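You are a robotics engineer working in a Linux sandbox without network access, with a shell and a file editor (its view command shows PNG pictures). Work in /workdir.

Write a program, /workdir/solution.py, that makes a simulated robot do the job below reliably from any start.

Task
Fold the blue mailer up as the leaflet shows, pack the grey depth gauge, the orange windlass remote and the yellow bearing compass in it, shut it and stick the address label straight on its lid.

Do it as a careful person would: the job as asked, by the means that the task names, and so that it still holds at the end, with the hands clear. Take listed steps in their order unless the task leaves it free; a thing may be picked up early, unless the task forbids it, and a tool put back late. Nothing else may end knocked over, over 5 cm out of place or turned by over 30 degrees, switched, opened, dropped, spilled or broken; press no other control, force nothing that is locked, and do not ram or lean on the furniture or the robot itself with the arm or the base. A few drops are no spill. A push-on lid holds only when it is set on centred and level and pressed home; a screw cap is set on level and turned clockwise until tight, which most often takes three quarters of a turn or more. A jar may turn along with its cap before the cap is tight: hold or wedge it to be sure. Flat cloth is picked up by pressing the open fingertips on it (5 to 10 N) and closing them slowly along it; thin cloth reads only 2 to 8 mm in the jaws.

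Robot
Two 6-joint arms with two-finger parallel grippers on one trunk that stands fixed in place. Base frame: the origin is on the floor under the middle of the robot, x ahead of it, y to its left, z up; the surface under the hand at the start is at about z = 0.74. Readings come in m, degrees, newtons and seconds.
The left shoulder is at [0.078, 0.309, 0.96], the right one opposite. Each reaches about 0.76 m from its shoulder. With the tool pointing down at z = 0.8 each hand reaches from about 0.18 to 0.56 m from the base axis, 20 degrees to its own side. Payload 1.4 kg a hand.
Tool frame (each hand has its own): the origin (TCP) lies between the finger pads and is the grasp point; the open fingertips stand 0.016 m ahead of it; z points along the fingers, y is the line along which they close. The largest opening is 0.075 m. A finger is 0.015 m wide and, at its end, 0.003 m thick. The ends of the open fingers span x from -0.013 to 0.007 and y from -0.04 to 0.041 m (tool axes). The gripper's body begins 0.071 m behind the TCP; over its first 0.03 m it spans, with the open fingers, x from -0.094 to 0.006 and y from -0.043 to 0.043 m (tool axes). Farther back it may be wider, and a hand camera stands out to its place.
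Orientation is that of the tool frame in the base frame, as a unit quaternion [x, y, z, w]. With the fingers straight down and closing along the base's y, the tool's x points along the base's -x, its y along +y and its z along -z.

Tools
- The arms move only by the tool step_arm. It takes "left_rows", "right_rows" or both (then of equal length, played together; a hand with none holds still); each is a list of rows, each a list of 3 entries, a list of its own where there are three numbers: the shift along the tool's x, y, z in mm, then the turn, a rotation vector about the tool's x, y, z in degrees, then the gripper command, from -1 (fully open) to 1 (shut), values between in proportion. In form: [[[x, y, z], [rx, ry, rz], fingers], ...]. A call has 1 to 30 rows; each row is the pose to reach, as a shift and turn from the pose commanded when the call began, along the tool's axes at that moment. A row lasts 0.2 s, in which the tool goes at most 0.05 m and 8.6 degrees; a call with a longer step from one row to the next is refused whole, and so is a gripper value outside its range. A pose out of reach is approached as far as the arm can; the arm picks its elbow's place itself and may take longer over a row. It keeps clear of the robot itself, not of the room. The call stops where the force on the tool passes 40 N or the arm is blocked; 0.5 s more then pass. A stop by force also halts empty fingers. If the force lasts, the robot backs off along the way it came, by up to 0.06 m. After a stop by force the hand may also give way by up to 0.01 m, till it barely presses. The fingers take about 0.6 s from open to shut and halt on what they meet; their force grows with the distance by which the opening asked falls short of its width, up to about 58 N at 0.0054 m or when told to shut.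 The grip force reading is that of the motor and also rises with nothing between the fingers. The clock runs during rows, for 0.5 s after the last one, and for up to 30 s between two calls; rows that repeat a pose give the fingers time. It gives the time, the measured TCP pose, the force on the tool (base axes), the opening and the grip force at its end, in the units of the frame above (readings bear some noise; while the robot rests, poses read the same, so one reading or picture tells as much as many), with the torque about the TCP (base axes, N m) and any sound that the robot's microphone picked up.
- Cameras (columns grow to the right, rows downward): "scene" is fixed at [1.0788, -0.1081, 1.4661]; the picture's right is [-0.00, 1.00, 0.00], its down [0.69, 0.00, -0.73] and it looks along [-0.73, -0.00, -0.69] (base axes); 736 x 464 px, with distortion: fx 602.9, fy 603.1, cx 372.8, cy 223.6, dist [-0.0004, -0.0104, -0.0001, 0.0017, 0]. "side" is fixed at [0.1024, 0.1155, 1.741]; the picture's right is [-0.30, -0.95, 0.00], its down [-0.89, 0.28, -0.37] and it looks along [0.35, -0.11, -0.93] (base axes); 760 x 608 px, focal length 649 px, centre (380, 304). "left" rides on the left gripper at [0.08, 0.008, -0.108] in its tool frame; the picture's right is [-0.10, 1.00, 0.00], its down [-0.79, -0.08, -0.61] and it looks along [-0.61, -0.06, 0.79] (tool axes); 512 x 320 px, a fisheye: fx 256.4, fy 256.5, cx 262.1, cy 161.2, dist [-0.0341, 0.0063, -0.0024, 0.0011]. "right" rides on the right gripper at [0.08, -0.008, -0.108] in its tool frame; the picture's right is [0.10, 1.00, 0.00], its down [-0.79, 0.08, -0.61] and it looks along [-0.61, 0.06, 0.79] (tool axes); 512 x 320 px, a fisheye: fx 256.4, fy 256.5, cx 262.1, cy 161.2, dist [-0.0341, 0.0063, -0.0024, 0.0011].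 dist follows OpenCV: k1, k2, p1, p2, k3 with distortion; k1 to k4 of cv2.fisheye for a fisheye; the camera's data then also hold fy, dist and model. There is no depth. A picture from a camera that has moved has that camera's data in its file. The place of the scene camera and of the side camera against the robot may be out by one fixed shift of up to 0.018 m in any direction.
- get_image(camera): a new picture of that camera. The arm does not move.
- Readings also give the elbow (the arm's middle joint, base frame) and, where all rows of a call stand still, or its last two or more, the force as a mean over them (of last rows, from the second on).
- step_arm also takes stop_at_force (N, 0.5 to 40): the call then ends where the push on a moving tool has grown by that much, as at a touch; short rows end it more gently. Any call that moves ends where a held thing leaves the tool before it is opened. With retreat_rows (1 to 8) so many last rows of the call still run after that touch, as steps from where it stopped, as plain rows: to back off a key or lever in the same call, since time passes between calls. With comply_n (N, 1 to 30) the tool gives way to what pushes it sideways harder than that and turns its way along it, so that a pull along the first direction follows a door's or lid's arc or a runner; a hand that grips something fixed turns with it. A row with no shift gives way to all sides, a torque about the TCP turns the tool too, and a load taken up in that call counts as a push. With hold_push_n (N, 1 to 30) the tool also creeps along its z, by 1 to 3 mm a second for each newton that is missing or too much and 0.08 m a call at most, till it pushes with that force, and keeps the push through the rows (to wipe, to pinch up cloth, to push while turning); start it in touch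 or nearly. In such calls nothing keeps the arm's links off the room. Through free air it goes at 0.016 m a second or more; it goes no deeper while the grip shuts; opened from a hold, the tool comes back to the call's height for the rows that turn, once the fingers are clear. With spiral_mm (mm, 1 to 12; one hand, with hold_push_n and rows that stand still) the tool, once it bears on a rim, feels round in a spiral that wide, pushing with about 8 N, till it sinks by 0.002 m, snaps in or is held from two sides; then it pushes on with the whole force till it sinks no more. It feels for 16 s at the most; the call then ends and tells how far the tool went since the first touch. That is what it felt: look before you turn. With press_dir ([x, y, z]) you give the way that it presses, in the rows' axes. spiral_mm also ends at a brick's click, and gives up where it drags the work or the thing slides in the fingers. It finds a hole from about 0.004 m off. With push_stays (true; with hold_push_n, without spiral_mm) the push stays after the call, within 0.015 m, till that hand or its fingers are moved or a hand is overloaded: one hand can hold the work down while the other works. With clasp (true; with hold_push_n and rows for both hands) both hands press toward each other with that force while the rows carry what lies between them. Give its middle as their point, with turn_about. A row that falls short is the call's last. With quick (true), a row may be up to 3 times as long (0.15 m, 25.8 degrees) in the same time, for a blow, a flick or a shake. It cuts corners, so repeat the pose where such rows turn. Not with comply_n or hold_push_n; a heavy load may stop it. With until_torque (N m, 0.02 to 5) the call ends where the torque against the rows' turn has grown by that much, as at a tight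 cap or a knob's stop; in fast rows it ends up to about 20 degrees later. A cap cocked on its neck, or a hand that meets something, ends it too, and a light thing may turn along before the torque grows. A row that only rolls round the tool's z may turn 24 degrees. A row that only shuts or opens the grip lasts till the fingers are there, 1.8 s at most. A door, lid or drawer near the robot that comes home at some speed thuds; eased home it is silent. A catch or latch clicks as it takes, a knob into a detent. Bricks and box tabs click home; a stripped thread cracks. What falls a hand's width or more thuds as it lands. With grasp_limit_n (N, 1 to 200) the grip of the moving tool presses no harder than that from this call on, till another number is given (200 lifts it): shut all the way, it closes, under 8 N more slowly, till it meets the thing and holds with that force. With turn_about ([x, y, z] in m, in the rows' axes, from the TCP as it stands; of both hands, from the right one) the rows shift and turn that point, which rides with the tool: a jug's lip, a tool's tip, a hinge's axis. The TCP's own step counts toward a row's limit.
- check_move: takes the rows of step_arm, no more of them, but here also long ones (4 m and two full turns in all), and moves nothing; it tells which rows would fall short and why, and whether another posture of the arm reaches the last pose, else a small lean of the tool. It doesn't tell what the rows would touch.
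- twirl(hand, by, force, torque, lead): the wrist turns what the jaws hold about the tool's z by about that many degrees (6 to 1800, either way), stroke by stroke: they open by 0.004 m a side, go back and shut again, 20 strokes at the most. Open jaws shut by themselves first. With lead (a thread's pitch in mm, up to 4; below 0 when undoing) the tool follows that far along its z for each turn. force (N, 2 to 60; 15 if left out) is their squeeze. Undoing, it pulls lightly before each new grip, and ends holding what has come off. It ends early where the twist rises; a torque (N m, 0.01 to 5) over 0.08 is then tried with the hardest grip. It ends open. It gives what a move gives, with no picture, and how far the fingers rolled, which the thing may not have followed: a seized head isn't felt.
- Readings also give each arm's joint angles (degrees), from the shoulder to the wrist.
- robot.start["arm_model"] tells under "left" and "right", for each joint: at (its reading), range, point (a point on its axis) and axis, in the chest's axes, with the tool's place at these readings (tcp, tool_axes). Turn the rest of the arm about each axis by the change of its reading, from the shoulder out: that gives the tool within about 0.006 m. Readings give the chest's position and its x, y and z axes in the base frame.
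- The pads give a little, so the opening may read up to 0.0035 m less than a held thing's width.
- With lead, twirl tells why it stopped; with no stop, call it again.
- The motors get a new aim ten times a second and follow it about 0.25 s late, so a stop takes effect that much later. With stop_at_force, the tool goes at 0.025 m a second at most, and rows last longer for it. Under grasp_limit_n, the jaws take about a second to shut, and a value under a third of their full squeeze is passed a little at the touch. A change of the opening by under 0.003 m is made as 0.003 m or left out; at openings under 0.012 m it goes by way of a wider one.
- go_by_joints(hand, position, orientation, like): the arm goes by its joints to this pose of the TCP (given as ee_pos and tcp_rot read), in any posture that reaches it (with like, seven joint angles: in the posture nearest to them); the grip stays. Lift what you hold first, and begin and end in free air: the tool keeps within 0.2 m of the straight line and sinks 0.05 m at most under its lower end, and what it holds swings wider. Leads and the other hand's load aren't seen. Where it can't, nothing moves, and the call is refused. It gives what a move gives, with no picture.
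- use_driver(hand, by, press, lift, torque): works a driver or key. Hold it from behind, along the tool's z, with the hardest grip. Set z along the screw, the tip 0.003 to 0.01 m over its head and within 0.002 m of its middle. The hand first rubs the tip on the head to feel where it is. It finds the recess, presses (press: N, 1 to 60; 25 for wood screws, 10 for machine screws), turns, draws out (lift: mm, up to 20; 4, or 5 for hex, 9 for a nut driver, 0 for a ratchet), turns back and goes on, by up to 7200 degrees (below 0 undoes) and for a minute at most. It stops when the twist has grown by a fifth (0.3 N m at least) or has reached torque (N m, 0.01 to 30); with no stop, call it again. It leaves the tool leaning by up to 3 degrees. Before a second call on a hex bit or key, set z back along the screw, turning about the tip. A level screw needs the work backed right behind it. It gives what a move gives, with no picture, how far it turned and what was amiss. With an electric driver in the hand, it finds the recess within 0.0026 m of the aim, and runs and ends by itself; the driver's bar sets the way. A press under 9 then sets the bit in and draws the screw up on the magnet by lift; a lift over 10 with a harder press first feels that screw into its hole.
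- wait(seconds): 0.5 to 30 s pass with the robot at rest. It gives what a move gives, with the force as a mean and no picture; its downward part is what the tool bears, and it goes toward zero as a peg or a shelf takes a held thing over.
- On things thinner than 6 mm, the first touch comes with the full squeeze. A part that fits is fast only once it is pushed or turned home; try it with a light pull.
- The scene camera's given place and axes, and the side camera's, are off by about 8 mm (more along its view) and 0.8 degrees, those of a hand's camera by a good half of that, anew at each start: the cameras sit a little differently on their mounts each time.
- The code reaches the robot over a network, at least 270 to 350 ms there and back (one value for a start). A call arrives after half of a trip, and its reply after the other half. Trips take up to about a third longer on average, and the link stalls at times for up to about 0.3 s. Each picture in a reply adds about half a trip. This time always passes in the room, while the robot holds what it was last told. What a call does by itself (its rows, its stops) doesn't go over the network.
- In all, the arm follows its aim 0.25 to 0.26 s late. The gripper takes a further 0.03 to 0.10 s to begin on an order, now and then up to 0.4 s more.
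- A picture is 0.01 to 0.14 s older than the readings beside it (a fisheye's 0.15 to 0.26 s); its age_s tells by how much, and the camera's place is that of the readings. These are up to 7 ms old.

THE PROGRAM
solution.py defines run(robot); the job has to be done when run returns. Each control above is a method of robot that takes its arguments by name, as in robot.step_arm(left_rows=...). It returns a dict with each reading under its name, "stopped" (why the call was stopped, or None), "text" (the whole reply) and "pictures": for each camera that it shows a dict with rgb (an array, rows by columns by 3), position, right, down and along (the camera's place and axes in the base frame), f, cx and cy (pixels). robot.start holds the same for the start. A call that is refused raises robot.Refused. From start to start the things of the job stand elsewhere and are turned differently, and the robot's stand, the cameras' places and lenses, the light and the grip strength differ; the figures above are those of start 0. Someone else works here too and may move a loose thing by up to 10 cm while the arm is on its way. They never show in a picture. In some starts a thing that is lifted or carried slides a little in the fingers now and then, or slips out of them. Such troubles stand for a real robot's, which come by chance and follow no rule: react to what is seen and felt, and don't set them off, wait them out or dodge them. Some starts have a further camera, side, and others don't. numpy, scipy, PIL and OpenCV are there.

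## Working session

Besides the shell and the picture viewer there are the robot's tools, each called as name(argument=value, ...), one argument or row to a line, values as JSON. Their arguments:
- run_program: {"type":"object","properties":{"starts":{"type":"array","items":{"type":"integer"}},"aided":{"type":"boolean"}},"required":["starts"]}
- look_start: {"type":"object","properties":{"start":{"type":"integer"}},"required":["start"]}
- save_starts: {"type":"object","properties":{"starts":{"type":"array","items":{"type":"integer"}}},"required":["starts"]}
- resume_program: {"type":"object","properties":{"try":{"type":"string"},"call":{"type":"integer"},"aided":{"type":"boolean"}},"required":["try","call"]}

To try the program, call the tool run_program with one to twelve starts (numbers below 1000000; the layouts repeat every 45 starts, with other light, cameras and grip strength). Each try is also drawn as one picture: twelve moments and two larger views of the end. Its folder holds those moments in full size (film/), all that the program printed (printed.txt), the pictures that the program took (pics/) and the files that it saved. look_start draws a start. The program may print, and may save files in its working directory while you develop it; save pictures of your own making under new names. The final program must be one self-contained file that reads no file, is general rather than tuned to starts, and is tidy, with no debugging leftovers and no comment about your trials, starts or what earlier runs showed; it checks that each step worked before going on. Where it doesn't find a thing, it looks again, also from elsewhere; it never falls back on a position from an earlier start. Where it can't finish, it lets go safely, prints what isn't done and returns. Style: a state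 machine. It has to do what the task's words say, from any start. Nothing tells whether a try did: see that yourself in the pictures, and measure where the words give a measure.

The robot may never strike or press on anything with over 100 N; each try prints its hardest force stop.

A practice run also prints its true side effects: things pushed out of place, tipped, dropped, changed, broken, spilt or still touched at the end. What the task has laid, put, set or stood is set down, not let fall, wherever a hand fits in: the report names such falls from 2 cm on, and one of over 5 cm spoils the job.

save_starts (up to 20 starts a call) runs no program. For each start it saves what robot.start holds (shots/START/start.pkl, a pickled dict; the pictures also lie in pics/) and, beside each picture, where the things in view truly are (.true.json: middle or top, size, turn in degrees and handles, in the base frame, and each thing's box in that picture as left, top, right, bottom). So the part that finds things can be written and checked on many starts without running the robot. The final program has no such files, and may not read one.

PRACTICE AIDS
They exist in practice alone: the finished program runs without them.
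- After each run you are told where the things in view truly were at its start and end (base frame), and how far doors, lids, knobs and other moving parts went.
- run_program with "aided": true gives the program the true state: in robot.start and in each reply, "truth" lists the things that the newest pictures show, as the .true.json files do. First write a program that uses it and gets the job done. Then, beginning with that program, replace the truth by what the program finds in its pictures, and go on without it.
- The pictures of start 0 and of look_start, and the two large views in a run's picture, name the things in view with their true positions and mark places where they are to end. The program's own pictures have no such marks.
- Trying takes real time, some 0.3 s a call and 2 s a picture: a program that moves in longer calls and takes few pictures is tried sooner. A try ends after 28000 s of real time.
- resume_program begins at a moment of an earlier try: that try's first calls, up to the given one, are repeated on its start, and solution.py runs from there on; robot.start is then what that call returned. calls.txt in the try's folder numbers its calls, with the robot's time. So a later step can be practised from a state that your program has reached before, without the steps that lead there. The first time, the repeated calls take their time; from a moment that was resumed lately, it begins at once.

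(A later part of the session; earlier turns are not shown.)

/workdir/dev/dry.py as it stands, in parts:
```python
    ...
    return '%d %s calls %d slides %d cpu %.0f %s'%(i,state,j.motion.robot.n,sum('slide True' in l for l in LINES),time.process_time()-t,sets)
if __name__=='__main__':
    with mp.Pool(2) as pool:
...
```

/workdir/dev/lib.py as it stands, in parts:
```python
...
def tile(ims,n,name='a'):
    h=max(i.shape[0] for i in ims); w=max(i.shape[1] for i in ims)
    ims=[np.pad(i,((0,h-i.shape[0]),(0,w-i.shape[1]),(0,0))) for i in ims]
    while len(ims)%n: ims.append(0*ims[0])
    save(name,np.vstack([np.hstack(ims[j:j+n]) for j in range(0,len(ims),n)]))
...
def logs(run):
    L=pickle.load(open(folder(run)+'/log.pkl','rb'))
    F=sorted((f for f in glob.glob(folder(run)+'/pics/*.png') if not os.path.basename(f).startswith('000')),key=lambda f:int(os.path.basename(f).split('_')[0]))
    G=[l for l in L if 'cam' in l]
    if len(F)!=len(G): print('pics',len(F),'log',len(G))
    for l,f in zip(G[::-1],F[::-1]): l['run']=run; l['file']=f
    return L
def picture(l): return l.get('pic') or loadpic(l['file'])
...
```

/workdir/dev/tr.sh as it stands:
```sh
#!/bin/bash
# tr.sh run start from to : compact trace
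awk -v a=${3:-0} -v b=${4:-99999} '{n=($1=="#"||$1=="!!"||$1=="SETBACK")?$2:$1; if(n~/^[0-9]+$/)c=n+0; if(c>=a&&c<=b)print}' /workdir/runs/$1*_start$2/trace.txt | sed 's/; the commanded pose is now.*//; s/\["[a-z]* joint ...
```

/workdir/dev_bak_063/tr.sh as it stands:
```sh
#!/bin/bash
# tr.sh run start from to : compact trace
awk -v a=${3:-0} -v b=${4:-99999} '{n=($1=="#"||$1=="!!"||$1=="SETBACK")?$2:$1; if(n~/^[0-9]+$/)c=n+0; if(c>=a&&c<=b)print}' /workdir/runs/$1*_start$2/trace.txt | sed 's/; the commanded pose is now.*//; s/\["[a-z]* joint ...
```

```bash
cd /workdir/dev; cat p57_pack.py p44_things.py; cat x_dev.py | head -130
```

```text
# ---------------------------------------------------------------- ways to handle the items

SLOTS = dict(zip(ITEMS, ((0.012, 0.051), (0.006, -0.002), (0.008, -0.056))))


def item_balls(shape):
    """An item as balls in its own frame."""
    (length, width), radius = shape.half - 0.011, 0.012
    return np.array([(x, y, shape.height / 2, radius) for x in np.linspace(-length, length, 4) for y in (-width, 0, width)])


def item_grip(shape, along, lean, flip):
    """The tool's pose in the frame of an item that it holds across its width."""
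    return tool_at(leaning(90 - 90 * sign(flip), 0, lean), vector(along, 0, 0.0055), vector(corner(lean), 0, TIP))


def take(mailer, shape, place, grip, askew, tilt):
    """Takes an item up; the jaws may come down askew, and then turn it as they shut."""
    width, middle = 2 * shape.half[1], np.array([0, 0, shape.height / 2])
    slant = np.radians(askew) * (shape.turns > 1)
    chord = width / np.cos(slant) + 0.014 * abs(np.tan(slant))
    opening = np.minimum(chord + 0.016, OPEN)
    pose = place @ frame(turn(Z, askew)) @ hinge(middle, X, tilt) @ grip
    return Manoeuvre(
        margins=[(OPEN - chord) / 0.008], liking=-(slant / 0.6) ** 2 - (tilt / 15) ** 2,
        hover=[Step(backed_off(pose, 0.04), opening, card=mailer)], enter=[Step(pose, opening, card=mailer)],
        shut=[Step(pose, width, told=0)] * 2,
        lift=[Step(shift(0, 0, 0.01) @ pose, width, told=0), Step(backed_off(shift(0, 0, 0.015) @ pose, 0.03), width, card=mailer, told=0)])


def nudge(mailer, shape, place, face, offset, length, *angles):
    """Pushes an item along and round with the shut fingers; also gives where that should leave it."""
    inward = turned(turn(Z, 90 * np.floor(face)), X)
    half, beside = np.r_[shape.half, 0], cross(Z, inward)
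    contact = -inward * half + scaled(beside * half, offset)
    rotation, way, angle = leaning(*angles), turned(place, inward), 0
    rim = (FINGER_RIM - (0, 0, TIP)) @ np.swapaxes(rotation, -1, -2)
    rise = 0.004 - rim[..., 2].min(-1)
    ahead = np.where(rim[..., 2] + rise[..., None] < shape.height + 0.002, (rim * way[..., None, :]).sum(-1), -1).max(-1)
    for _ in range(4):
        lever = turned(turn(Z, angle), contact)
        angle = angle + np.degrees(cross(lever, inward)[..., 2] * length / 4 / (size(half) ** 2 / 3 + size(contact) ** 2))
    after = place @ frame(turn(Z, angle), contact + scaled(inward, length) - turned(turn(Z, angle), contact))

    def step(on, up=0.0, force=0.0):
        tip = carry(place, contact) + scaled(way, on - ahead) + scaled(Z, rise + up)
        return Step(tool_at(rotation, tip), 0, force * way, card=mailer)

    return after, Manoeuvre(hover=[step(-0.006, 0.026)], enter=[step(-0.006)], work=[step(0), step(length, 0, 0.7)],
                            leave=[step(length - 0.005), step(length - 0.005, 0.03)])


def lay(mailer, shape, place, grip, cant, drop=0.09):
    """Lowers an item to its place, canted about its length, and lets it go."""
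    width = 2 * shape.half[1]
    pose = place @ hinge(vector(0, -sign(cant) * shape.half[1], 0), X, cant) @ grip
    free = shift(*(mailer.place[:3, 0] * -0.005)) @ pose
    return Manoeuvre(
        liking=-(cant / 20) ** 2, hover=[Step(shift(0, 0, drop) @ free, width, card=mailer, told=0)],
        lower=[Step(shift(0, 0, up) @ free, width, card=mailer, told=0) for up in (0.05, 0.025)]
        + [Step(shift(0, 0, 0.006) @ pose, width, told=0), Step(pose, width, -2 * Z, told=0)],
        leave=[Step(pose, width + 0.005, card=mailer)] * 2
        + [Step(shift(0, 0, up) @ free, width + 0.005, card=mailer) for up in (0.035, 0.08)])


def fetching(fetch, bring):
    """A manoeuvre at a loose thing and one at the mailer, as one."""
    for step in fetch.steps:
        step.loose = True
    return Manoeuvre(list(fetch.margins) + list(bring.margins), fetch.liking + bring.liking, **fetch.parts,
                     **{'then ' + part: steps for part, steps in bring.parts.items()})


# ---------------------------------------------------------------- the things on the table

GROUND, GREYS = ('wood', 'green', 'blue'), ('grey', 'dark', 'white')
BOARD_TOP, FEEDER_TOP = TABLE + 0.009, TABLE + 0.075


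def rounded(length, width, radius, middle=0.0):
    """The outline of a rectangle with round corners, its length along x."""
    return np.array([(middle + sx * (length / 2 - radius) + radius * math.cos(a), sy * (width / 2 - radius) + radius * math.sin(a))
                     for k, (sx, sy) in enumerate(((1, 1), (-1, 1), (-1, -1), (1, -1)))
                     for a in np.radians(90 * k + np.linspace(5, 85, 5))])


class Shape:
    """How a thing looks: outlines that have its own shades, within others (or a rim) that have the other shades.

    sheen names the shades that its edge may also have, where it gleams or blurs into the ground.
    """

    def __init__(self, outlines, height, own, other=GROUND, around=None, turns=180, sheen=()):
        self.outlines, self.height, self.own, self.other, self.around, self.turns = outlines, height, own, other, around, turns
        self.half, self.sheen = abs(np.vstack(outlines)).max(0), sheen

    def patterns(self, yaw, cell):
        half = int((size(np.vstack(self.around or self.outlines)).max() + 0.026) / cell)
        inner, outer = np.zeros((2, 2 * half + 1, 2 * half + 1), np.uint8)
        for image, outlines in ((inner, self.outlines), (outer, self.around or ())):
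            for outline in outlines:
                corners = (outline @ turn(Z, yaw)[:2, :2].T / cell + half)[:, ::-1]
                cv2.fillPoly(image, [(8 * corners).round().astype(np.int32)], 1, shift=3)
        if not self.around:
            outer = cv2.dilate(inner, np.ones((9, 9), np.uint8))
        outer &= 1 - inner
        return np.float32(inner / inner.sum()), np.float32(-(outer / outer.sum()))

    def rim(self, count=48):
        """Evenly spaced points of the first outline, and its normals there."""
        loop = np.vstack([self.outlines[0], self.outlines[0][:1]])
        way = np.r_[0, np.cumsum(size(np.diff(loop, axis=0)))]
        points, ahead = (vector(*(np.interp(np.arange(count) * way[-1] / count + on, way, c) for c in loop.T), 0)
                         for on in (0, 1e-4))
        return points, unit(cross(ahead - points, Z))


FEEDER = (0.039, 0.118, 0.12)
BLANK = Shape([panel[3] for panel in PANELS.values()], 0, ['blue'], ['wood', 'green', 'teal', 'orange', 'yellow'], turns=360)
BOARD = Shape([rounded(0.28, 0.16, 0.002)], 0, ['green'], ['wood', 'blue'])
LABEL = Shape([rounded(0.09, 0.07, 0.001)], 0, ['white'], ['dark'], [rounded(*FEEDER[1:], 0.002, FEEDER[0])], 360)
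LEAFLET = Shape([rounded(0.03, 0.42, 0.001, 0.015)], 0, GREYS, around=[rounded(0.055, 0.48, 0.001, 0.0025)], turns=360)
LEAFLET_BOX = frame(turn(Y, 28)) @ shift(0.1, 0, 0.14)
ITEMS = {'grey depth gauge': Shape([rounded(0.075, 0.052, 0.006)], 0.018, GREYS),
         'orange windlass remote': Shape([rounded(0.1, 0.042, 0.006)], 0.018, ['orange'], sheen=['wood']),
         'yellow bearing compass': Shape([rounded(0.056, 0.056, 0.028)], 0.019, ['yellow'], turns=1, sheen=['wood', 'white'])}


def search(views, shape, level, cell=0.004, step=10, region=(-0.15, 1.0, -0.85, 0.8), yaws=None):
    """The place where the views best show a shape that stands at a level, and how well."""
    xs, ys = np.arange(*region[:2], cell), np.arange(*region[2:], cell)
    maps = np.array([view.from_above(view.evidence(shape.own, shape.other), level + shape.height / 2, xs, ys)
                     for view in views])
    evidence, best = (maps.sum(0) / np.maximum(abs(maps).sum(0), 1)).astype(np.float32), (-np.inf,)
    for yaw in range(*(yaws or (0, shape.turns)), step):
        inner, outer = (np.maximum(cv2.matchTemplate(np.pad(evidence, len(pattern) // 2), pattern, cv2.TM_CCORR), 0)
                        for pattern in shape.patterns(yaw, cell))
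        _, score, _, (j, i) = cv2.minMaxLoc(inner * outer)
        best = max(best, (math.sqrt(score), yaw, xs[i], ys[j]))
    return frame(turn(Z, best[1]), (best[2], best[3], level)), best[0]


def outline_match(views, shape, places, other=None, card=None):
    """How well the views show the shape's silhouette at each of the places, up to 1; card is what may hide it."""
    points, normals = shape.rim()
    places, middle = places[:, None], np.median(places, 0)
    total, count = 0, 0
    for view in views:
        eye = carry(inverse(frame(middle[:3, :3], middle[:3, 3])), view.eye)
        edge = points + scaled(Z, shape.height * (((eye - points) * normals).sum(1) < 0))
        seen = view.shows(view.project(carry(middle, edge))) & ~view.hidden(carry(middle, edge))
        if card is not None:
            seen &= first_hits(card, view.eye, carry(middle, edge + 0.004 * normals + 0.004 * Z))[0] > 0.995
        if seen.any():
            image = view.evidence([*shape.own, *shape.sheen], other or shape.other)
            for out in (0.001, 0.0025, 0.004):
                inner, outer = (view.sample(image, view.project(carry(places, (edge + way * normals)[seen])))
                                for way in (-out, out))
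                total, count = total + (inner - outer).sum(1), count + 2 * seen.sum()
    return total / max(count, 100) + np.zeros(len(places))


def refine(views, shape, place, doubt, random, **options):
    """The best place within doubt (m along x, m along y, degrees) of the given one, and its match."""
    def places(tries):
        return place @ frame(turn(Z, tries[..., 2] * (shape.turns > 1)), tries * (1, 1, 0))

    best, match = optimise(lambda tries: outline_match(views, shape, places(tries), **options),
                           -np.array(doubt), doubt, random, 150, 7)
    return places(best), match


# ---- development harness
import sys, pickle, glob, os, time, traceback, collections
np.set_printoptions(precision=3,suppress=True,linewidth=200)
SHORT=lambda n:n.replace('blue mailer ','').replace('lid wing','wing').replace('wall top','top').replace(' wall','').replace('lid tuck','tuck').replace('tuck flap','tuck')
ABB=lambda k:k.replace('right ','R').replace('left ','L').replace(' ear','E').replace('front','fr').replace('back','bk')
class Spy:
    def __init__(s,robot,n=0): s.r=robot; s.n=n; s.truth={}; s.log=[]; s.job=None; s.fresh={}
    def __getattr__(s,k):
        a=getattr(s.r,k)
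        if k in('start','Refused') or not callable(a): return a
        def f(**kw):
            try: r=a(**kw)
            finally: s.n+=1
            if k=='get_image':
                for t in r.get('truth') or []: s.truth[t['name']]=t; s.fresh[t['name']]=s.n
                s.log.append(dict(n=s.n,cam=kw['camera'],truth=r.get('truth'),state=freeze(s.job)))
            elif r.get('stopped') or any(w in r.get('text','') for w in('out of reach','sound','click','heard')): P('  !!',s.n,r.get('stopped'),[l[:150] for l in r['text'].split('\n') if not l.startswith(('left_','right_','chest','time','stopped'))])
            return r
        return f
LINES=[]
def P(*a): LINES.append(' '.join(str(x) for x in a))
def freeze(j):
    def plain(o):
        if isinstance(o,dict): return {k:plain(v) for k,v in o.items() if k not in('robot','pictures','truth','arm_model','random','letting_go','step','hoist','taken')}
        if isinstance(o,(list,tuple)): return type(o)(plain(v) for v in o)
        if type(o).__name__=='View': return dict(__cls='View',**{k:v for k,v in o.__dict__.items() if k in('size','focal','centre','fisheye','dist','nominal','camera')})
        if type(o).__name__ in('Arm','Motion','Eyes','Room','Mailer','Linkage') or o is j: return dict(__cls=type(o).__name__,**plain({k:v for k,v in o.__dict__.items() if not(k=='arms' and o is not j)}))
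        if isinstance(o,np.ndarray): return o.copy()
        return o
    return plain(j)
def thaw(d,robot,cls=None):
    def build(o):
        if isinstance(o,dict) and '__cls' in o:
            x=object.__new__((cls or Dev) if o is d else globals()[o['__cls']]); x.__dict__.update({k:build(v) for k,v in o.items() if k!='__cls'}); return x
        if isinstance(o,dict): return {k:build(v) for k,v in o.items()}
        if isinstance(o,(list,tuple)): return type(o)(build(v) for v in o)
        return o.copy() if isinstance(o,np.ndarray) else o
    j=build(d)
    for a in j.arms.values(): a.step=None
    for v in getattr(j.eyes,'last',{}).values(): v.mask=np.zeros(v.size[::-1],np.uint8)
    j.motion.arms=j.eyes.arms=j.arms; j.motion.robot=j.eyes.robot=robot; j.random=np.random.default_rng(1); j.letting_go=None; j.hoist=None
    for k,v in DEFAULTS.items(): j.__dict__.setdefault(k,copy.copy(v))
    return j
DEFAULTS={'cramped':False,'labelled':False,'taken':None}
def true_folds(j): return {SHORT(t['name']):t['now'] for t in j.motion.robot.truth.values() if 'now' in t}
def brief(F): return ' '.join('%s=%.0f'%(ABB(k),v) for k,v in F.items() if abs(v)>=1.5 and not 88.5<v<91.5 or k in('lid',) and abs(v)>1.5)
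def errs(j):
    T=true_folds(j); F=j.motion.robot.fresh
    return ' '.join('%s %.0f/%.0f'%(ABB(k),j.mailer.folds[k],v) for k,v in T.items() if abs(v-j.mailer.folds[k])>2.5 and k.split()[-1] not in('top',) and not(k.split()[0] in j.locked and 'inner' in k))
def tr(j,n):
    t=j.motion.robot.truth.get({'label':'address label'}.get(n,n))
    return '%s yaw %.0f tilt %.0f'%(t['centre'],t['yaw'],t['tilt']) if t else '-'
def sp(p): return '(%.3f %.3f %.0f)'%tuple(p)
class Dev(Job):
    def choose(s,options,hold=None):
        t=time.process_time(); r=super().choose(options,hold)
        P('  choose %.1f'%r[0],r[1].hand[0],r[1].numbers.round(3).tolist(),s.margins(r[1].hand,r[1].build(*r[1].numbers[:,None]))[0].round(1) if r[0]<.7 else '',*(('help %.1f'%r[2].margin,r[2].numbers.round(2).tolist()) if r[2] else ()),'%.0fs'%(time.process_time()-t)); return r
    def station(s,errands):
        t=time.process_time(); r=super().station(errands); P('  station %.1f'%r[0],sp(r[1]),errands[0].hand[0],'%.0fs'%(time.process_time()-t)); return r
    def slide(s,spot):
        r=super().slide(spot); P('  slide',r,sp(spot),'->',sp(spot_of(s.mailer.place))); return r
    def look(s,views,*a,**k):
        f=super().look(views,*a,**k); R=k.get('ranges') or {}
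        P('  ',s.motion.robot.n,'look',''.join(v.camera[0] for v in views),'q%.2f'%f.quality,sp(spot_of(s.mailer.place)),' '.join('%s=%.0f%s'%(ABB(n),f.mailer.folds[n],'' if f.shows(n) else '?') for n in R),'|',errs(s)); return f
    def sight(s,name,views):
        r=super().sight(name,views); P('  ',s.motion.robot.n,'sight',name.split()[-1],r,'%.2f'%MATCH[0],sp(spot_of(s.places[name])) if r else '',tr(s,name)); return r
    def check_grip(s,shape,views,doubt,sag=np.eye(4)):
        e=s.arms[s.carrier].pose@inverse(s.grip)@sag; r=super().check_grip(shape,views,doubt,sag); d=inverse(e)@MATCH[1] if len(MATCH)>1 else e
        P('  ',s.motion.robot.n,'grip',r,'%.2f'%MATCH[0],(1000*d[:2,3]).round(1),'%.1f'%yaw_of(d),'expected',e[:3,3].round(3),'%.0f'%yaw_of(e),tr(s,s.item or 'label')); return r
    def grasp(s,hand,steps,*a):
        try: super().grasp(hand,steps,*a)
        finally:
            if steps['shut']: P('  ',s.motion.robot.n,'grasp',hand[0],'%.1f'%(1000*s.arms[hand].opening))
MATCH=[0]; _refine=refine
def refine(*a,**k):
    r=_refine(*a,**k); MATCH[:]=r[::-1]; return r
_wait=Motion.wait
def _spy_wait(s,seconds):
    _wait(s,seconds)
    if seconds>=3 and isinstance(s.robot,Spy) and PEEK:
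        j=s.robot.job; j.eyes.view('scene'); T=true_folds(j)
        P('  ',s.robot.n,'held',' '.join('%s=%.1f'%(ABB(n),T.get(n,-99)) for n in j.unsure),' '.join('%s op %.1f lag %.1f F %s'%(h[0],1000*a.opening,1000*apart(a.pose,a.meant)[0],a.force.round()) for h,a in s.arms.items() if a.load.any()))
Motion.wait=_spy_wait; PEEK=True
TRACED={'pinch','roll_side','seat_side','raise_side','shut_lid','lay_item','peel_label','lay_label'}
PEEKED={'seat_side','shut_lid','lay_item','peel_label','lay_label'}
_order=Motion.order; CALLS=[]
def _spy_order(s,tool,**k):
    spy=s.robot; stack=[]; f=sys._getframe(1)
    while f: stack.append(f.f_code.co_name); f=f.f_back
    line=[fr.lineno for fr in traceback.extract_stack() if fr.name in TRACED|{'push_over','crank_over','squeeze_over'}]
    try: _order(s,tool,**k)
    finally:
        if isinstance(spy,Spy) and spy.job is not None:
            j=spy.job; free=any(w in stack for w in('travel','settle','arrive','approach','recover','verify','prepare'))
            r=dict(n=spy.n,tool=tool,stack=stack[:8],line=line,t=s.reply['time'],stopped=s.reply['stopped'],args={a:b for a,b in k.items() if 'rows' not in a},rows={h:len(k.get(h+'_rows',())) for h in SIDE},
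                arms={h:dict(pose=a.pose,meant=a.meant,aim=a.aim.copy(),goal=a.goal.copy(),reading=a.reading.copy(),load=np.array(a.load),force=a.force.copy(),opening=a.opening,grip=a.grip,squeeze=a.squeeze,moment=s.reply.get(h+'_moment')) for h,a in s.arms.items()},
                place=j.mailer.place if j.mailer else None)
            if PEEK and tool=='step_arm' and not free and PEEKED&set(stack):
                reply=spy.r.get_image(camera='scene'); spy.n+=1
                r['truth']=reply.get('truth'); spy.log.append(dict(n=spy.n,cam='scene',truth=r['truth'],state=freeze(j),peek=1))
            CALLS.append(r)
Motion.order=_spy_order
def stored(run,n): return pickle.load(open('/workdir/runs/%s/cp.pkl'%run,'rb'))[n]
def drive(robot,resume=None,until='done',cls=None,patience=99,state=None):
    spy=Spy(robot); cps={}
    if resume:
        first,d=stored(*resume); spy.n=resume[1]; j=thaw(d,spy,cls); state=state or first
    else: j=(cls or Dev)(spy); state='survey'
    spy.job=j; visits=collections.Counter(); hurt=False; sets=[]; times=[]
    try:
        while state not in('done',until) and visits[state]<STATES[state][1] and len(sets)<=patience:
            visits[state]+=1
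            try:
                if hurt: j.recover(); hurt=False
                cps[spy.n]=(state,freeze(j)); P('#',spy.n,state,'t%.0f cpu%.0f'%(j.motion.reply['time'],time.process_time()),'|',brief(true_folds(j)))
                state=getattr(j,STATES[state][0].__name__)()
            except Setback as e:
                w=[f.name for f in traceback.extract_tb(e.__traceback__)][1:]; P('  SETBACK',spy.n,e,'/'.join(w)); hurt=True; sets.append('%d %s: %s'%(spy.n,state,str(e)[:70]))
        if not hurt: cps[spy.n]=(state,freeze(j))
    except Exception: P(traceback.format_exc()); print(traceback.format_exc()[-900:])
    finally:
        if type(robot).__name__!='Nobody':
            pickle.dump(cps,open('cp.pkl','wb')); pickle.dump(spy.log,open('log.pkl','wb')); pickle.dump(CALLS,open('calls.pkl','wb')); open('trace.txt','w').write('\n'.join(LINES)+'\n')
            print('END',state,spy.n,'t%.0f cpu%.0f'%(j.motion.reply['time'],time.process_time()),brief(true_folds(j))); print('\n'.join(sets[:8]))
    return j,state,sets
```

```bash
cd /workdir/dev; W=170 ./tr.sh 070 11 | grep -n "fetch an item" | head -3; for s in 0 1 2 4 6 7 8 9 10 11 12 13; do echo -n "$s: "; wc -l < ../runs/070_start$s/calls.txt; done; ls ../runs/070_start11; ls -la --time-style=full-iso ../runs/070_start*/trace.txt
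```

```text
144:# 574 fetch an item t1189 cpu149 | Rinner=99 Rtop=80 Linner=98 Ltop=81 fr=88
151:# 591 fetch an item t1231 cpu152 | Rinner=99 Rtop=80 Linner=98 Ltop=81
155:# 604 fetch an item t1256 cpu155 | Rinner=99 Rtop=80 Linner=98 Ltop=81
0: 910
1: 909
2: 1665
4: 1067
6: 1011
7: 926
8: 995
9: 1398
10: 879
11: 829
12: 831
13: 433
calls.pkl
calls.txt
cp.pkl
film
film.png
log.pkl
pics
printed.txt
solution.py
trace.txt
-rw-r--r-- 1 agent agent 16369 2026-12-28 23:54:15.468126178 +0000 ../runs/070_start0/trace.txt
-rw-r--r-- 1 agent agent 16218 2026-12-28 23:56:23.926867816 +0000 ../runs/070_start1/trace.txt
-rw-r--r-- 1 agent agent 16145 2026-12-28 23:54:55.288665315 +0000 ../runs/070_start10/trace.txt
-rw-r--r-- 1 agent agent 15987 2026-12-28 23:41:44.361173473 +0000 ../runs/070_start11/trace.txt
-rw-r--r-- 1 agent agent 16523 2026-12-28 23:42:59.222799336 +0000 ../runs/070_start12/trace.txt
-rw-r--r-- 1 agent agent  7737 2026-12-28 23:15:25.105471526 +0000 ../runs/070_start13/trace.txt
-rw-r--r-- 1 agent agent 27917 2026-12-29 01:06:46.195029237 +0000 ../runs/070_start2/trace.txt
-rw-r--r-- 1 agent agent 20793 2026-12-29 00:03:18.301853732 +0000 ../runs/070_start4/trace.txt
-rw-r--r-- 1 agent agent 20241 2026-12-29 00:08:11.978590414 +0000 ../runs/070_start6/trace.txt
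-rw-r--r-- 1 agent agent 15833 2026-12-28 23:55:21.833270020 +0000 ../runs/070_start7/trace.txt
-rw-r--r-- 1 agent agent 17883 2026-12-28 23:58:57.713014665 +0000 ../runs/070_start8/trace.txt
-rw-r--r-- 1 agent agent 27265 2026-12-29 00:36:08.019165165 +0000 ../runs/070_start9/trace.txt
```

```bash
cd /workdir/dev; W=200 ./tr.sh 070 11 574 9999
```

```text
 574 look lrs q0.75 (0.372 0.006 1) | 
# 574 lock the walls t1189 cpu149 | Rinner=99 Rtop=80 Linner=98 Ltop=81 fr=88
# 574 fetch an item t1189 cpu149 | Rinner=99 Rtop=80 Linner=98 Ltop=81 fr=88
 577 sight gauge True 0.91 (0.694 0.277 92) [0.694, 0.277, 0.758] yaw -89 tilt 0
 choose -0.6 l [-0.007, -45.0, 0.568, -32.0, -8.0] [-0.6 2. 2. -0.6 2. 2. 0.6] 1s
 582 sight gauge True 0.70 (0.664 0.311 92) [0.665, 0.309, 0.758] yaw -89 tilt 0
 SETBACK 582 the grey depth gauge is not where it was fetch_item/approach
 589 look ls q0.77 (0.371 0.006 1) | 
 591 look ls q0.74 (0.371 0.006 1) | 
# 591 fetch an item t1231 cpu152 | Rinner=99 Rtop=80 Linner=98 Ltop=81
 593 sight gauge True 0.89 (0.664 0.310 91) [0.665, 0.309, 0.758] yaw -89 tilt 0
 choose 0.1 l [0.005, -45.0, 0.775, -27.667, -4.289] [0.1 2. 2. 0.1 2. 2. 1.1] 1s
 600 sight gauge True 0.65 (0.663 0.308 89) [0.665, 0.309, 0.758] yaw -89 tilt 0
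# 604 fetch an item t1256 cpu155 | Rinner=99 Rtop=80 Linner=98 Ltop=81
 606 sight gauge True 0.86 (0.679 0.306 82) [0.679, 0.308, 0.758] yaw -98 tilt 0
 choose 0.4 l [-0.015, -45.0, 0.216, -26.523, -2.844] [0.4 2. 2. 0.4 2. 2. 1.2] 1s
 choose 0.0 l [0.007, -45.0, 0.568, -23.984, -4.981, 6.562, -135.529] [0. 2. 2. 0. 2. 0.1 1.5] 2s
 station 0.4 (0.362 -0.073 -6) l 2s
 station -7.1 (0.438 -0.030 -9) r 1s
 choose 1.3 l [-0.042, 0.022, -13.181, -0.391] 2s
 612 look ls q0.78 (0.371 0.006 1) | 
 616 grasp l 9.0
 622 look ls q0.75 (0.362 -0.073 -7) | 
 slide True (0.362 -0.073 -6) -> (0.362 -0.073 -7)
 choose 0.1 l [-0.013, -44.062, 0.669, -25.014, -3.435, 6.924, -86.281] [0.1 1.6 2. 0.3 2. 0.2 1.4] 2s
 628 sight gauge False 0.38 [0.679, 0.308, 0.758] yaw -98 tilt 0
 SETBACK 628 the grey depth gauge is not where it was fetch_item/approach
 635 look rs q0.78 (0.365 -0.074 -7) | 
 637 look ls q0.83 (0.362 -0.073 -7) | 
# 637 fetch an item t1323 cpu167 | Rinner=99 Rtop=80 Linner=98 Ltop=82
 641 sight gauge True 0.93 (0.679 0.304 81) [0.679, 0.308, 0.758] yaw -98 tilt 0
 choose 0.7 l [-0.015, -45.0, 0.748, -31.229, -0.942] 0s
 choose 0.2 l [-0.013, -45.0, 1.0, -23.585, -4.044, 7.331, -32.006] [0.2 1.5 2. 0.2 2. 0.2 1.5] 2s
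 station 0.5 (0.374 -0.048 1) l 2s
 station -7.0 (0.412 -0.055 -7) r 1s
 choose 1.2 l [-0.042, 0.023, -13.013, -0.511] 2s
 647 look ls q0.73 (0.362 -0.073 -7) | 
 652 grasp l 9.0
 659 look ls q0.76 (0.375 -0.046 1) | 
 slide True (0.374 -0.048 1) -> (0.375 -0.046 1)
 choose 0.2 l [-0.014, -45.0, 0.354, -23.911, -3.972, 7.252, -16.188] [0.2 1.9 2. 0.2 2. 0.2 1.5] 2s
 665 sight gauge False 0.38 [0.679, 0.308, 0.758] yaw -98 tilt 0
 SETBACK 665 the grey depth gauge is not where it was fetch_item/approach
 672 look rs q0.83 (0.375 -0.047 1) | 
 674 look ls q0.85 (0.374 -0.046 1) | 
# 674 fetch an item t1396 cpu178 | Rinner=99 Rtop=80 Linner=97 Ltop=82
 678 sight gauge True 0.93 (0.678 0.305 81) [0.679, 0.308, 0.758] yaw -98 tilt 0
 choose 0.7 l [-0.015, -45.0, 0.617, -29.759, -1.017] [0.7 2. 2. 0.7 2. 2. 0.9] 1s
 choose 0.2 l [-0.011, -45.0, 0.435, -23.582, -3.573, 7.423, -111.808] [0.2 1.9 2. 0.3 2. 0.2 1.5] 2s
 station 0.6 (0.368 0.020 10) l 1s
 station -7.0 (0.290 0.100 -18) r 1s
 choose 1.1 l [-0.039, 0.023, -12.431, -1.0] 2s
 684 look ls q0.78 (0.375 -0.046 1) | 
 688 grasp l 9.0
 693 look ls q0.77 (0.368 0.019 10) | 
 slide True (0.368 0.020 10) -> (0.368 0.019 10)
 choose 0.1 l [-0.001, -45.0, 0.27, -23.43, -4.297, 6.893, -124.085] [0.1 1.9 2. 0.1 2. 0.1 1.5] 2s
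 698 sight gauge True 0.46 (0.679 0.309 88) [0.679, 0.308, 0.758] yaw -98 tilt 0
 704 grasp l 0.3
 SETBACK 704 the fingers hold nothing fetch_item/grasp/grasp
 712 look rs q0.80 (0.368 0.019 10) | 
 714 look ls q0.80 (0.366 0.019 10) | 
# 714 fetch an item t1479 cpu188 | Rinner=99 Rtop=80 Linner=97 Ltop=82
 717 sight gauge True 0.67 (0.689 0.307 84) [0.692, 0.311, 0.758] yaw -95 tilt 0
 choose 0.1 l [-0.015, -45.0, 0.267, -27.765, -4.704] [0.1 2. 2. 0.1 2. 2. 1.1] 0s
 722 sight gauge True 0.44 (0.690 0.312 86) [0.692, 0.311, 0.758] yaw -95 tilt 0
# 727 fetch an item t1511 cpu190 | Rinner=99 Rtop=80 Linner=97 Ltop=82
 729 sight gauge False 0.39 [0.686, 0.312, 0.758] yaw -99 tilt 0
 733 sight gauge True 0.55 (0.686 0.313 80) [0.686, 0.312, 0.758] yaw -99 tilt 0
 choose 0.6 l [-0.015, -45.0, 0.363, -30.457, -1.358] [0.6 2. 2. 0.6 2. 2. 0.8] 1s
 choose 0.1 l [-0.015, -45.0, 0.467, -22.98, -4.004, 6.492, -98.553] [0.1 0.5 2. 0.2 2. 0.1 1.6] 2s
 station 0.5 (0.356 0.048 -17) l 2s
 station -7.7 (0.392 0.086 21) r 1s
 choose 0.9 l [-0.011, 0.022, -22.683, -0.697] 2s
 736 look ls q0.75 (0.369 0.020 10) | 
 741 grasp l 9.3
 748 look ls q0.73 (0.356 0.050 -16) | 
 slide True (0.356 0.048 -17) -> (0.356 0.050 -16)
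 choose 0.0 l [-0.014, -44.126, 0.731, -23.288, -4.833, 5.997, -26.697] [0.2 2. 2. 0. 2. 0. 1.6] 2s
 SETBACK 748 there is no room for the hands fetch_item/prepare
 754 look ls q0.78 (0.357 0.050 -17) | 
 756 look ls q0.77 (0.357 0.050 -17) | 
# 756 fetch an item t1564 cpu202 | Rinner=99 Rtop=80 Linner=97 Ltop=82
 758 sight gauge True 0.76 (0.684 0.312 81) [0.686, 0.312, 0.758] yaw -99 tilt 0
 choose 0.3 l [-0.011, -45.0, 0.538, -26.818, -3.332] [0.3 2. 2. 0.3 2. 2. 1.2] 1s
 765 sight gauge True 0.84 (0.685 0.312 81) [0.686, 0.312, 0.758] yaw -99 tilt 0
# 770 fetch an item t1592 cpu204 | Rinner=99 Rtop=80 Linner=97 Ltop=82
 772 sight gauge True 0.84 (0.673 0.313 71) [0.674, 0.316, 0.758] yaw -108 tilt 0
 choose 0.9 l [-0.011, -45.0, 0.554, -20.9, -0.021] 0s
 choose 0.3 l [-0.011, -44.573, 0.182, -14.448, -2.129, 7.97, -180.0] [0.3 2. 2. 0.5 1.9 0.3 2.2] 2s
 station 0.7 (0.374 -0.033 7) l 2s
 choose 1.0 l [-0.042, 0.022, -14.883, -0.646] 2s
 778 look ls q0.75 (0.357 0.050 -16) | 
 784 grasp l 9.3
 790 look ls q0.73 (0.376 -0.033 6) | 
 slide True (0.374 -0.033 7) -> (0.376 -0.033 6)
 choose 0.3 l [-0.011, -44.266, 0.945, -12.917, -3.317, 8.01, -35.613] [0.3 1.9 2. 0.3 1.9 0.3 2.3] 2s
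 795 sight gauge False 0.34 [0.674, 0.316, 0.758] yaw -108 tilt 0
 SETBACK 795 the grey depth gauge is not where it was fetch_item/approach
 802 look rs q0.75 (0.377 -0.030 6) | 
 804 look ls q0.84 (0.374 -0.033 6) | 
# 804 fetch an item t1656 cpu214 | Rinner=99 Rtop=80 Linner=97 Ltop=82
 808 sight gauge True 0.84 (0.673 0.314 71) [0.674, 0.316, 0.758] yaw -108 tilt 0
 choose 0.9 l [-0.01, -45.0, 0.163, -20.667, -0.059] 0s
 choose 0.4 l [-0.004, -45.0, 0.692, -15.156, -2.642, 8.866, -125.289] [0.5 2. 2. 0.4 1.9 0.4 2.2] 2s
 station 0.8 (0.369 -0.011 1) l 2s
 choose 1.1 l [-0.042, 0.025, -12.415, -0.972] 2s
 813 look ls q0.77 (0.375 -0.033 6) | 
 817 grasp l 9.0
 822 look ls q0.80 (0.371 -0.012 1) | 
 slide True (0.369 -0.011 1) -> (0.371 -0.012 1)
 choose 0.4 l [0.001, -45.0, 0.902, -16.094, -2.372, 9.197, -151.68] [0.4 2. 2. 0.5 1.9 0.4 2.1] 2s
 829 sight gauge False 0.42 [0.674, 0.316, 0.758] yaw -108 tilt 0
 SETBACK 829 the grey depth gauge is not where it was fetch_item/approach
```

```bash
cd /workdir/dev; cat p45_eyes.py; cat lib.py
```

```text
# ---------------------------------------------------------------- looking

def own_hand_mask(view, tool, opening):
    """Where a hand camera's picture shows the hand itself."""
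    finger = np.array([(0.007, 0, 0.016), (0.007, 0.003, 0.016), (-0.005, 0, 0.016), (-0.005, 0.003, 0.016),
                       (0.007, 0.007, -0.018), (0.007, 0.022, -0.055), (0.007, 0.022, -0.068), (0.007, 0, -0.068),
                       (-0.05, 0, -0.033), (-0.094, 0, -0.05), (-0.094, 0, -0.068)]) + (0, opening / 2, 0)
    palm = np.array([(x, y, z) for x in (-0.094, 0.008) for y in (-0.05, 0, 0.05) for z in (-0.062, -0.1)])
    mask = np.zeros(view.size[::-1], np.uint8)
    for part in (finger, finger * (1, -1, 1), palm):
        cv2.fillConvexPoly(mask, cv2.convexHull(view.project(carry(tool, part)).round().astype(np.int32)), 1)
    return cv2.dilate(mask, np.ones((7, 7), np.uint8))


def rim_mask(view):
    """The black corners of a fisheye's picture."""
    rim = cv2.morphologyEx((view.smooth.max(2) < 14).astype(np.uint8), cv2.MORPH_OPEN, np.ones((5, 5), np.uint8))
    rim[:, 70:-70] = 0
    return cv2.dilate(rim, np.ones((7, 7), np.uint8))


class Eyes:
    """Takes pictures with the cameras' corrected places, and calibrates the arms and cameras on the flat blank."""

    ERROR_DOUBT = np.array([(1, 1, 1, 3, 2.5, 2.5), (0, 0.05, 0.12, 0.2, 0.2, 0)])
    STAND_DOUBT = np.array([0.01, 0.008, 0.006, 0.01, 0.02, 0.001])
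    MOUNT_DOUBT = np.array([0.004, 0.004, 0.008, 0.007, 0.007, 0.007])

    def __init__(self, motion):
        self.robot, self.arms = motion.robot, motion.arms
        self.fixed = {name: None for name in self.robot.start['pictures'] if name not in SIDE}
        self.calibrated, self.last = False, {}

    def arms_before(self, camera):
        margin = (0, 0, 0, 0.008 if self.calibrated else 0.02)
        return np.vstack([arm_balls(arm.true.frames(arm.joints), arm.opening) + margin
                          for hand, arm in self.arms.items() if hand != camera])

    def views(self, *cameras):
        return [self.view(camera) for camera in cameras]

    def view(self, camera):
        view = self.last[camera] = View(self.robot.get_image(camera=camera)['pictures'][camera])
        view.camera, view.robot = camera, self.arms_before(camera)
        if camera in SIDE:
            arm = self.arms[camera]
            arm.seen = np.zeros(6)
            view.reading = arm.reading
            view.nominal = inverse(arm.nominal.tool(arm.reading)) @ view.pose
            view.pose = arm.pose @ view.nominal @ arm.mount
            view.mask = own_hand_mask(view, arm.pose, arm.opening) | rim_mask(view)
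            view.slack = (joint_twists(arm.true.frames(arm.joints)).T * np.radians(SLACK) if self.calibrated
                          else free_twists(view.eye, 0.012, 3))
        elif self.fixed[camera] is None:
            view.slack = free_twists(view.eye, 0.008, 0.6)
        else:
            view.pose, view.slack = self.fixed[camera], free_twists(view.eye, 0.001, 0.1)
        return view

    def imagine(self, hand, tools, opening):
        """The views, but for their pictures, that a hand's camera would have at these poses of the tool."""
        views, robot = [copy.copy(self.last[hand]) for _ in tools], self.arms_before(hand)
        for view, tool in zip(views, tools):
            view.pose, view.robot = tool @ view.nominal @ self.arms[hand].mount, robot
            view.mask = own_hand_mask(view, tool, opening) if view is views[0] else views[0].mask
        return views

    def learn(self, fit):
        """Keeps what a fit shows of where each hand is."""
        for k, view in enumerate(fit.views):
            if view.camera in SIDE and abs(view.reading - self.arms[view.camera].reading).max() < 0.5:
                self.arms[view.camera].seen = SLACK * fit.x[fit.part(2 + k)]

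    def calibrate(self, place, views):
        """Finds the joints' errors, the cameras' places and the blank's place, which it returns."""
        sights, fits = [], [Fit(Mailer(place), [view], np.zeros((6, 0)), {}, rounds=11) for view in views]
        views = [fit.views[0] for fit in fits]
        for view, fit in zip(views, fits):
            if view.camera in SIDE and fit.quality > 0.5:
                doubt = view.slack @ np.linalg.inv(fit.information[-6:, -6:] + np.eye(6)) @ view.slack.T
                frames = self.arms[view.camera].nominal.frames(view.reading)
                slack = joint_twists(frames).T * np.radians(SLACK)
                whiten = np.linalg.inv(np.linalg.cholesky(doubt + slack @ slack.T))
                sights.append((view, np.array([np.ones(6), gravity_torque(frames)]), whiten))

        def unpack(x):
            arms = {hand: (part[:12].reshape(2, 6) * self.ERROR_DOUBT + (0 * SAG, SAG),
                           Linkage(hand, small_motion(part[12:18] * self.STAND_DOUBT)),
                           small_motion(part[18:] * self.MOUNT_DOUBT))
                    for hand, part in zip(SIDE, x[3:].reshape(2, 24))}
            return place @ frame(turn(Z, x[2]), (0.01 * x[0], 0.01 * x[1], 0)) @ inverse(place), arms

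        def misfits(x):
            moved, arms = unpack(x)
            rows = []
            for view, terms, whiten in sights:
                errors, linkage, mount = arms[view.camera]
                camera = linkage.tool(view.reading + (errors * terms).sum(0)) @ view.nominal @ mount
                seen = moved @ view.pose
                off = rotvec(seen[:3, :3] @ camera[:3, :3].T)
                rows.append(whiten @ np.r_[seen[:3, 3] - camera[:3, 3] - cross(off, camera[:3, 3]), off])
            return np.array(rows)

        if len(sights) < 10:
            raise Setback('too few of the views show the blank')
        x, weights = np.zeros(51), np.ones((len(sights), 1))
        for _ in range(4):
            x = least_squares(lambda x: np.r_[(misfits(x) * weights).ravel(), x], x, max_nfev=6, x_scale=1.0).x
            sizes = np.sqrt((misfits(x) ** 2).mean(1))
            weights = 1 / np.sqrt(1 + (sizes[:, None] / 1.5) ** 4)
        good = [view.camera for (view, _, _), misfit in zip(sights, sizes) if misfit < 2]
        if min(good.count(hand) for hand in SIDE) < 5:
            raise Setback('the views of the blank do not agree')
        moved, arms = unpack(x)
        for hand, arm in self.arms.items():
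            arm.errors, arm.true, arm.mount = arms[hand]
        for fit in sorted(fits, key=lambda fit: fit.score):
            if fit.views[0].camera in self.fixed:
                self.fixed[fit.views[0].camera] = moved @ fit.views[0].pose
        self.calibrated = True
        return moved @ place
from util import *
import time
for f in sorted(glob.glob('/workdir/dev/p[0-7][0-9]_*.py'))+['/workdir/dev/x_dev.py']: exec(compile(open(f).read(),f,'exec'))
def true_mailer(T):
    m=[t for t in T if t['name']=='blue mailer'][0]
    return Mailer(frame(turn(Z,m['yaw']+90),(m['centre'][0],m['centre'][1],0.74)),{SHORT(t['name']):t['now'] for t in T if 'now' in t})
def overlay(view,mailer,scale=1,im=None):
    im=cv2.resize(view.rgb,None,fx=scale,fy=scale,interpolation=cv2.INTER_CUBIC) if im is None else im
    i,p,o,b=visible_edges(view,mailer.frames())
    for a,bb in zip((view.project(p)+0.5)*scale-0.5,b): cv2.circle(im,tuple(int(v) for v in a.round()),0 if scale<2 else 1,(255,0,255) if bb else (255,255,0),-1)
    return im
def tile(ims,n,name='a'):
    h=max(i.shape[0] for i in ims); w=max(i.shape[1] for i in ims)
    ims=[np.pad(i,((0,h-i.shape[0]),(0,w-i.shape[1]),(0,0))) for i in ims]
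    while len(ims)%n: ims.append(0*ims[0])
    save(name,np.vstack([np.hstack(ims[j:j+n]) for j in range(0,len(ims),n)]))
def draw(steps,axes=(0,2),scale=1100,W=300,H=330,centre=(0.02,0.13),every=1):
    ims=[]
    for s in steps[::every]:
        if s.card is None: continue
        im=np.full((H,W,3),255,np.uint8); B=inverse(s.card.place)
        px=lambda p:np.stack([(p[...,axes[0]]-centre[0])*scale+W/2,H/2-(p[...,axes[1]]-centre[1])*scale],-1).round().astype(np.int32)
        for n,m in zip(NAMES,s.card.frames()):
            o=PANELS[n][3]; cv2.polylines(im,[px(carry(B@m,vector(o[:,0],o[:,1],CARD/2)))],True,(0,0,255) if n in s.touch else(160,160,220),1)
        for b in moved_balls(B@s.pose,SHUT_HAND+scaled(JAW,s.opening)[...,None]*(0,.5,0,0)): cv2.circle(im,tuple(int(v) for v in px(b)),max(1,int(b[3]*scale)),(60,60,60),1)
        a=carry(B,s.at); cv2.line(im,tuple(int(v) for v in px(a)),tuple(int(v) for v in px(a+turned(B,s.force)*0.01)),(255,0,0),2)
        cv2.putText(im,'%.0f'%(1000*s.opening),(3,14),0,0.5,(0,0,0),1); ims.append(im)
    return ims
def folder(run): return sorted(glob.glob('/workdir/runs/%s*'%run))[0]
class Replay:
    start={}; truth={}; fresh={}; n=0
    def __init__(s,pics): s.pics=pics
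    def get_image(s,camera): return dict(pictures={camera:s.pics[camera]})
def logs(run):
    L=pickle.load(open(folder(run)+'/log.pkl','rb'))
    F=sorted((f for f in glob.glob(folder(run)+'/pics/*.png') if not os.path.basename(f).startswith('000')),key=lambda f:int(os.path.basename(f).split('_')[0]))
    G=[l for l in L if 'cam' in l]
    if len(F)!=len(G): print('pics',len(F),'log',len(G))
    for l,f in zip(G[::-1],F[::-1]): l['run']=run; l['file']=f
    return L
def picture(l): return l.get('pic') or loadpic(l['file'])
def replay(l):
    j=thaw(l['state'],Replay({l['cam']:picture(l)})); j.eyes.__dict__.setdefault('last',{}); return j,j.eyes.view(l['cam'])
def worst(j,h,M,n=3,other=None):
    a=j.arms[h]; R=[]
    for part,steps in M.parts.items():
        for k,s in enumerate(steps):
            if s.card is None: continue
            q=a.true.solve(s.pose)[0]; Q=Posture(a,q[None],np.array([s.opening]),s.yielding(a.true.frames(q))[None]); m=j.room.margins(Q,s.card.frames(),other,s.touch)[0]
            R.append((round(float(m.min()),2),part,k,m.round(1).tolist(),q.round().tolist()))
    for r in sorted(R)[:n]: print('   ',*r)
```

```bash
cd /workdir/dev; export OMP_NUM_THREADS=1 OPENBLAS_NUM_THREADS=1; cat > t60.py <<'E'
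from lib import *
def show(run,ns):
    ims=[]
    for l in logs(run):
        if l['n'] in ns:
            im=picture(l)['rgb'].copy(); im=cv2.resize(im,(512,320)); cv2.putText(im,'%d %s'%(l['n'],l['cam']),(5,18),0,0.6,(255,255,0),2); ims.append(im)
    return ims
if __name__=='__main__':
    tile(show(sys.argv[1],eval(sys.argv[2])),3)
E
python3 t60.py 070_start11 "[577,581,582,627,628,697,698,794,795]"
```

```text
(no output)
```

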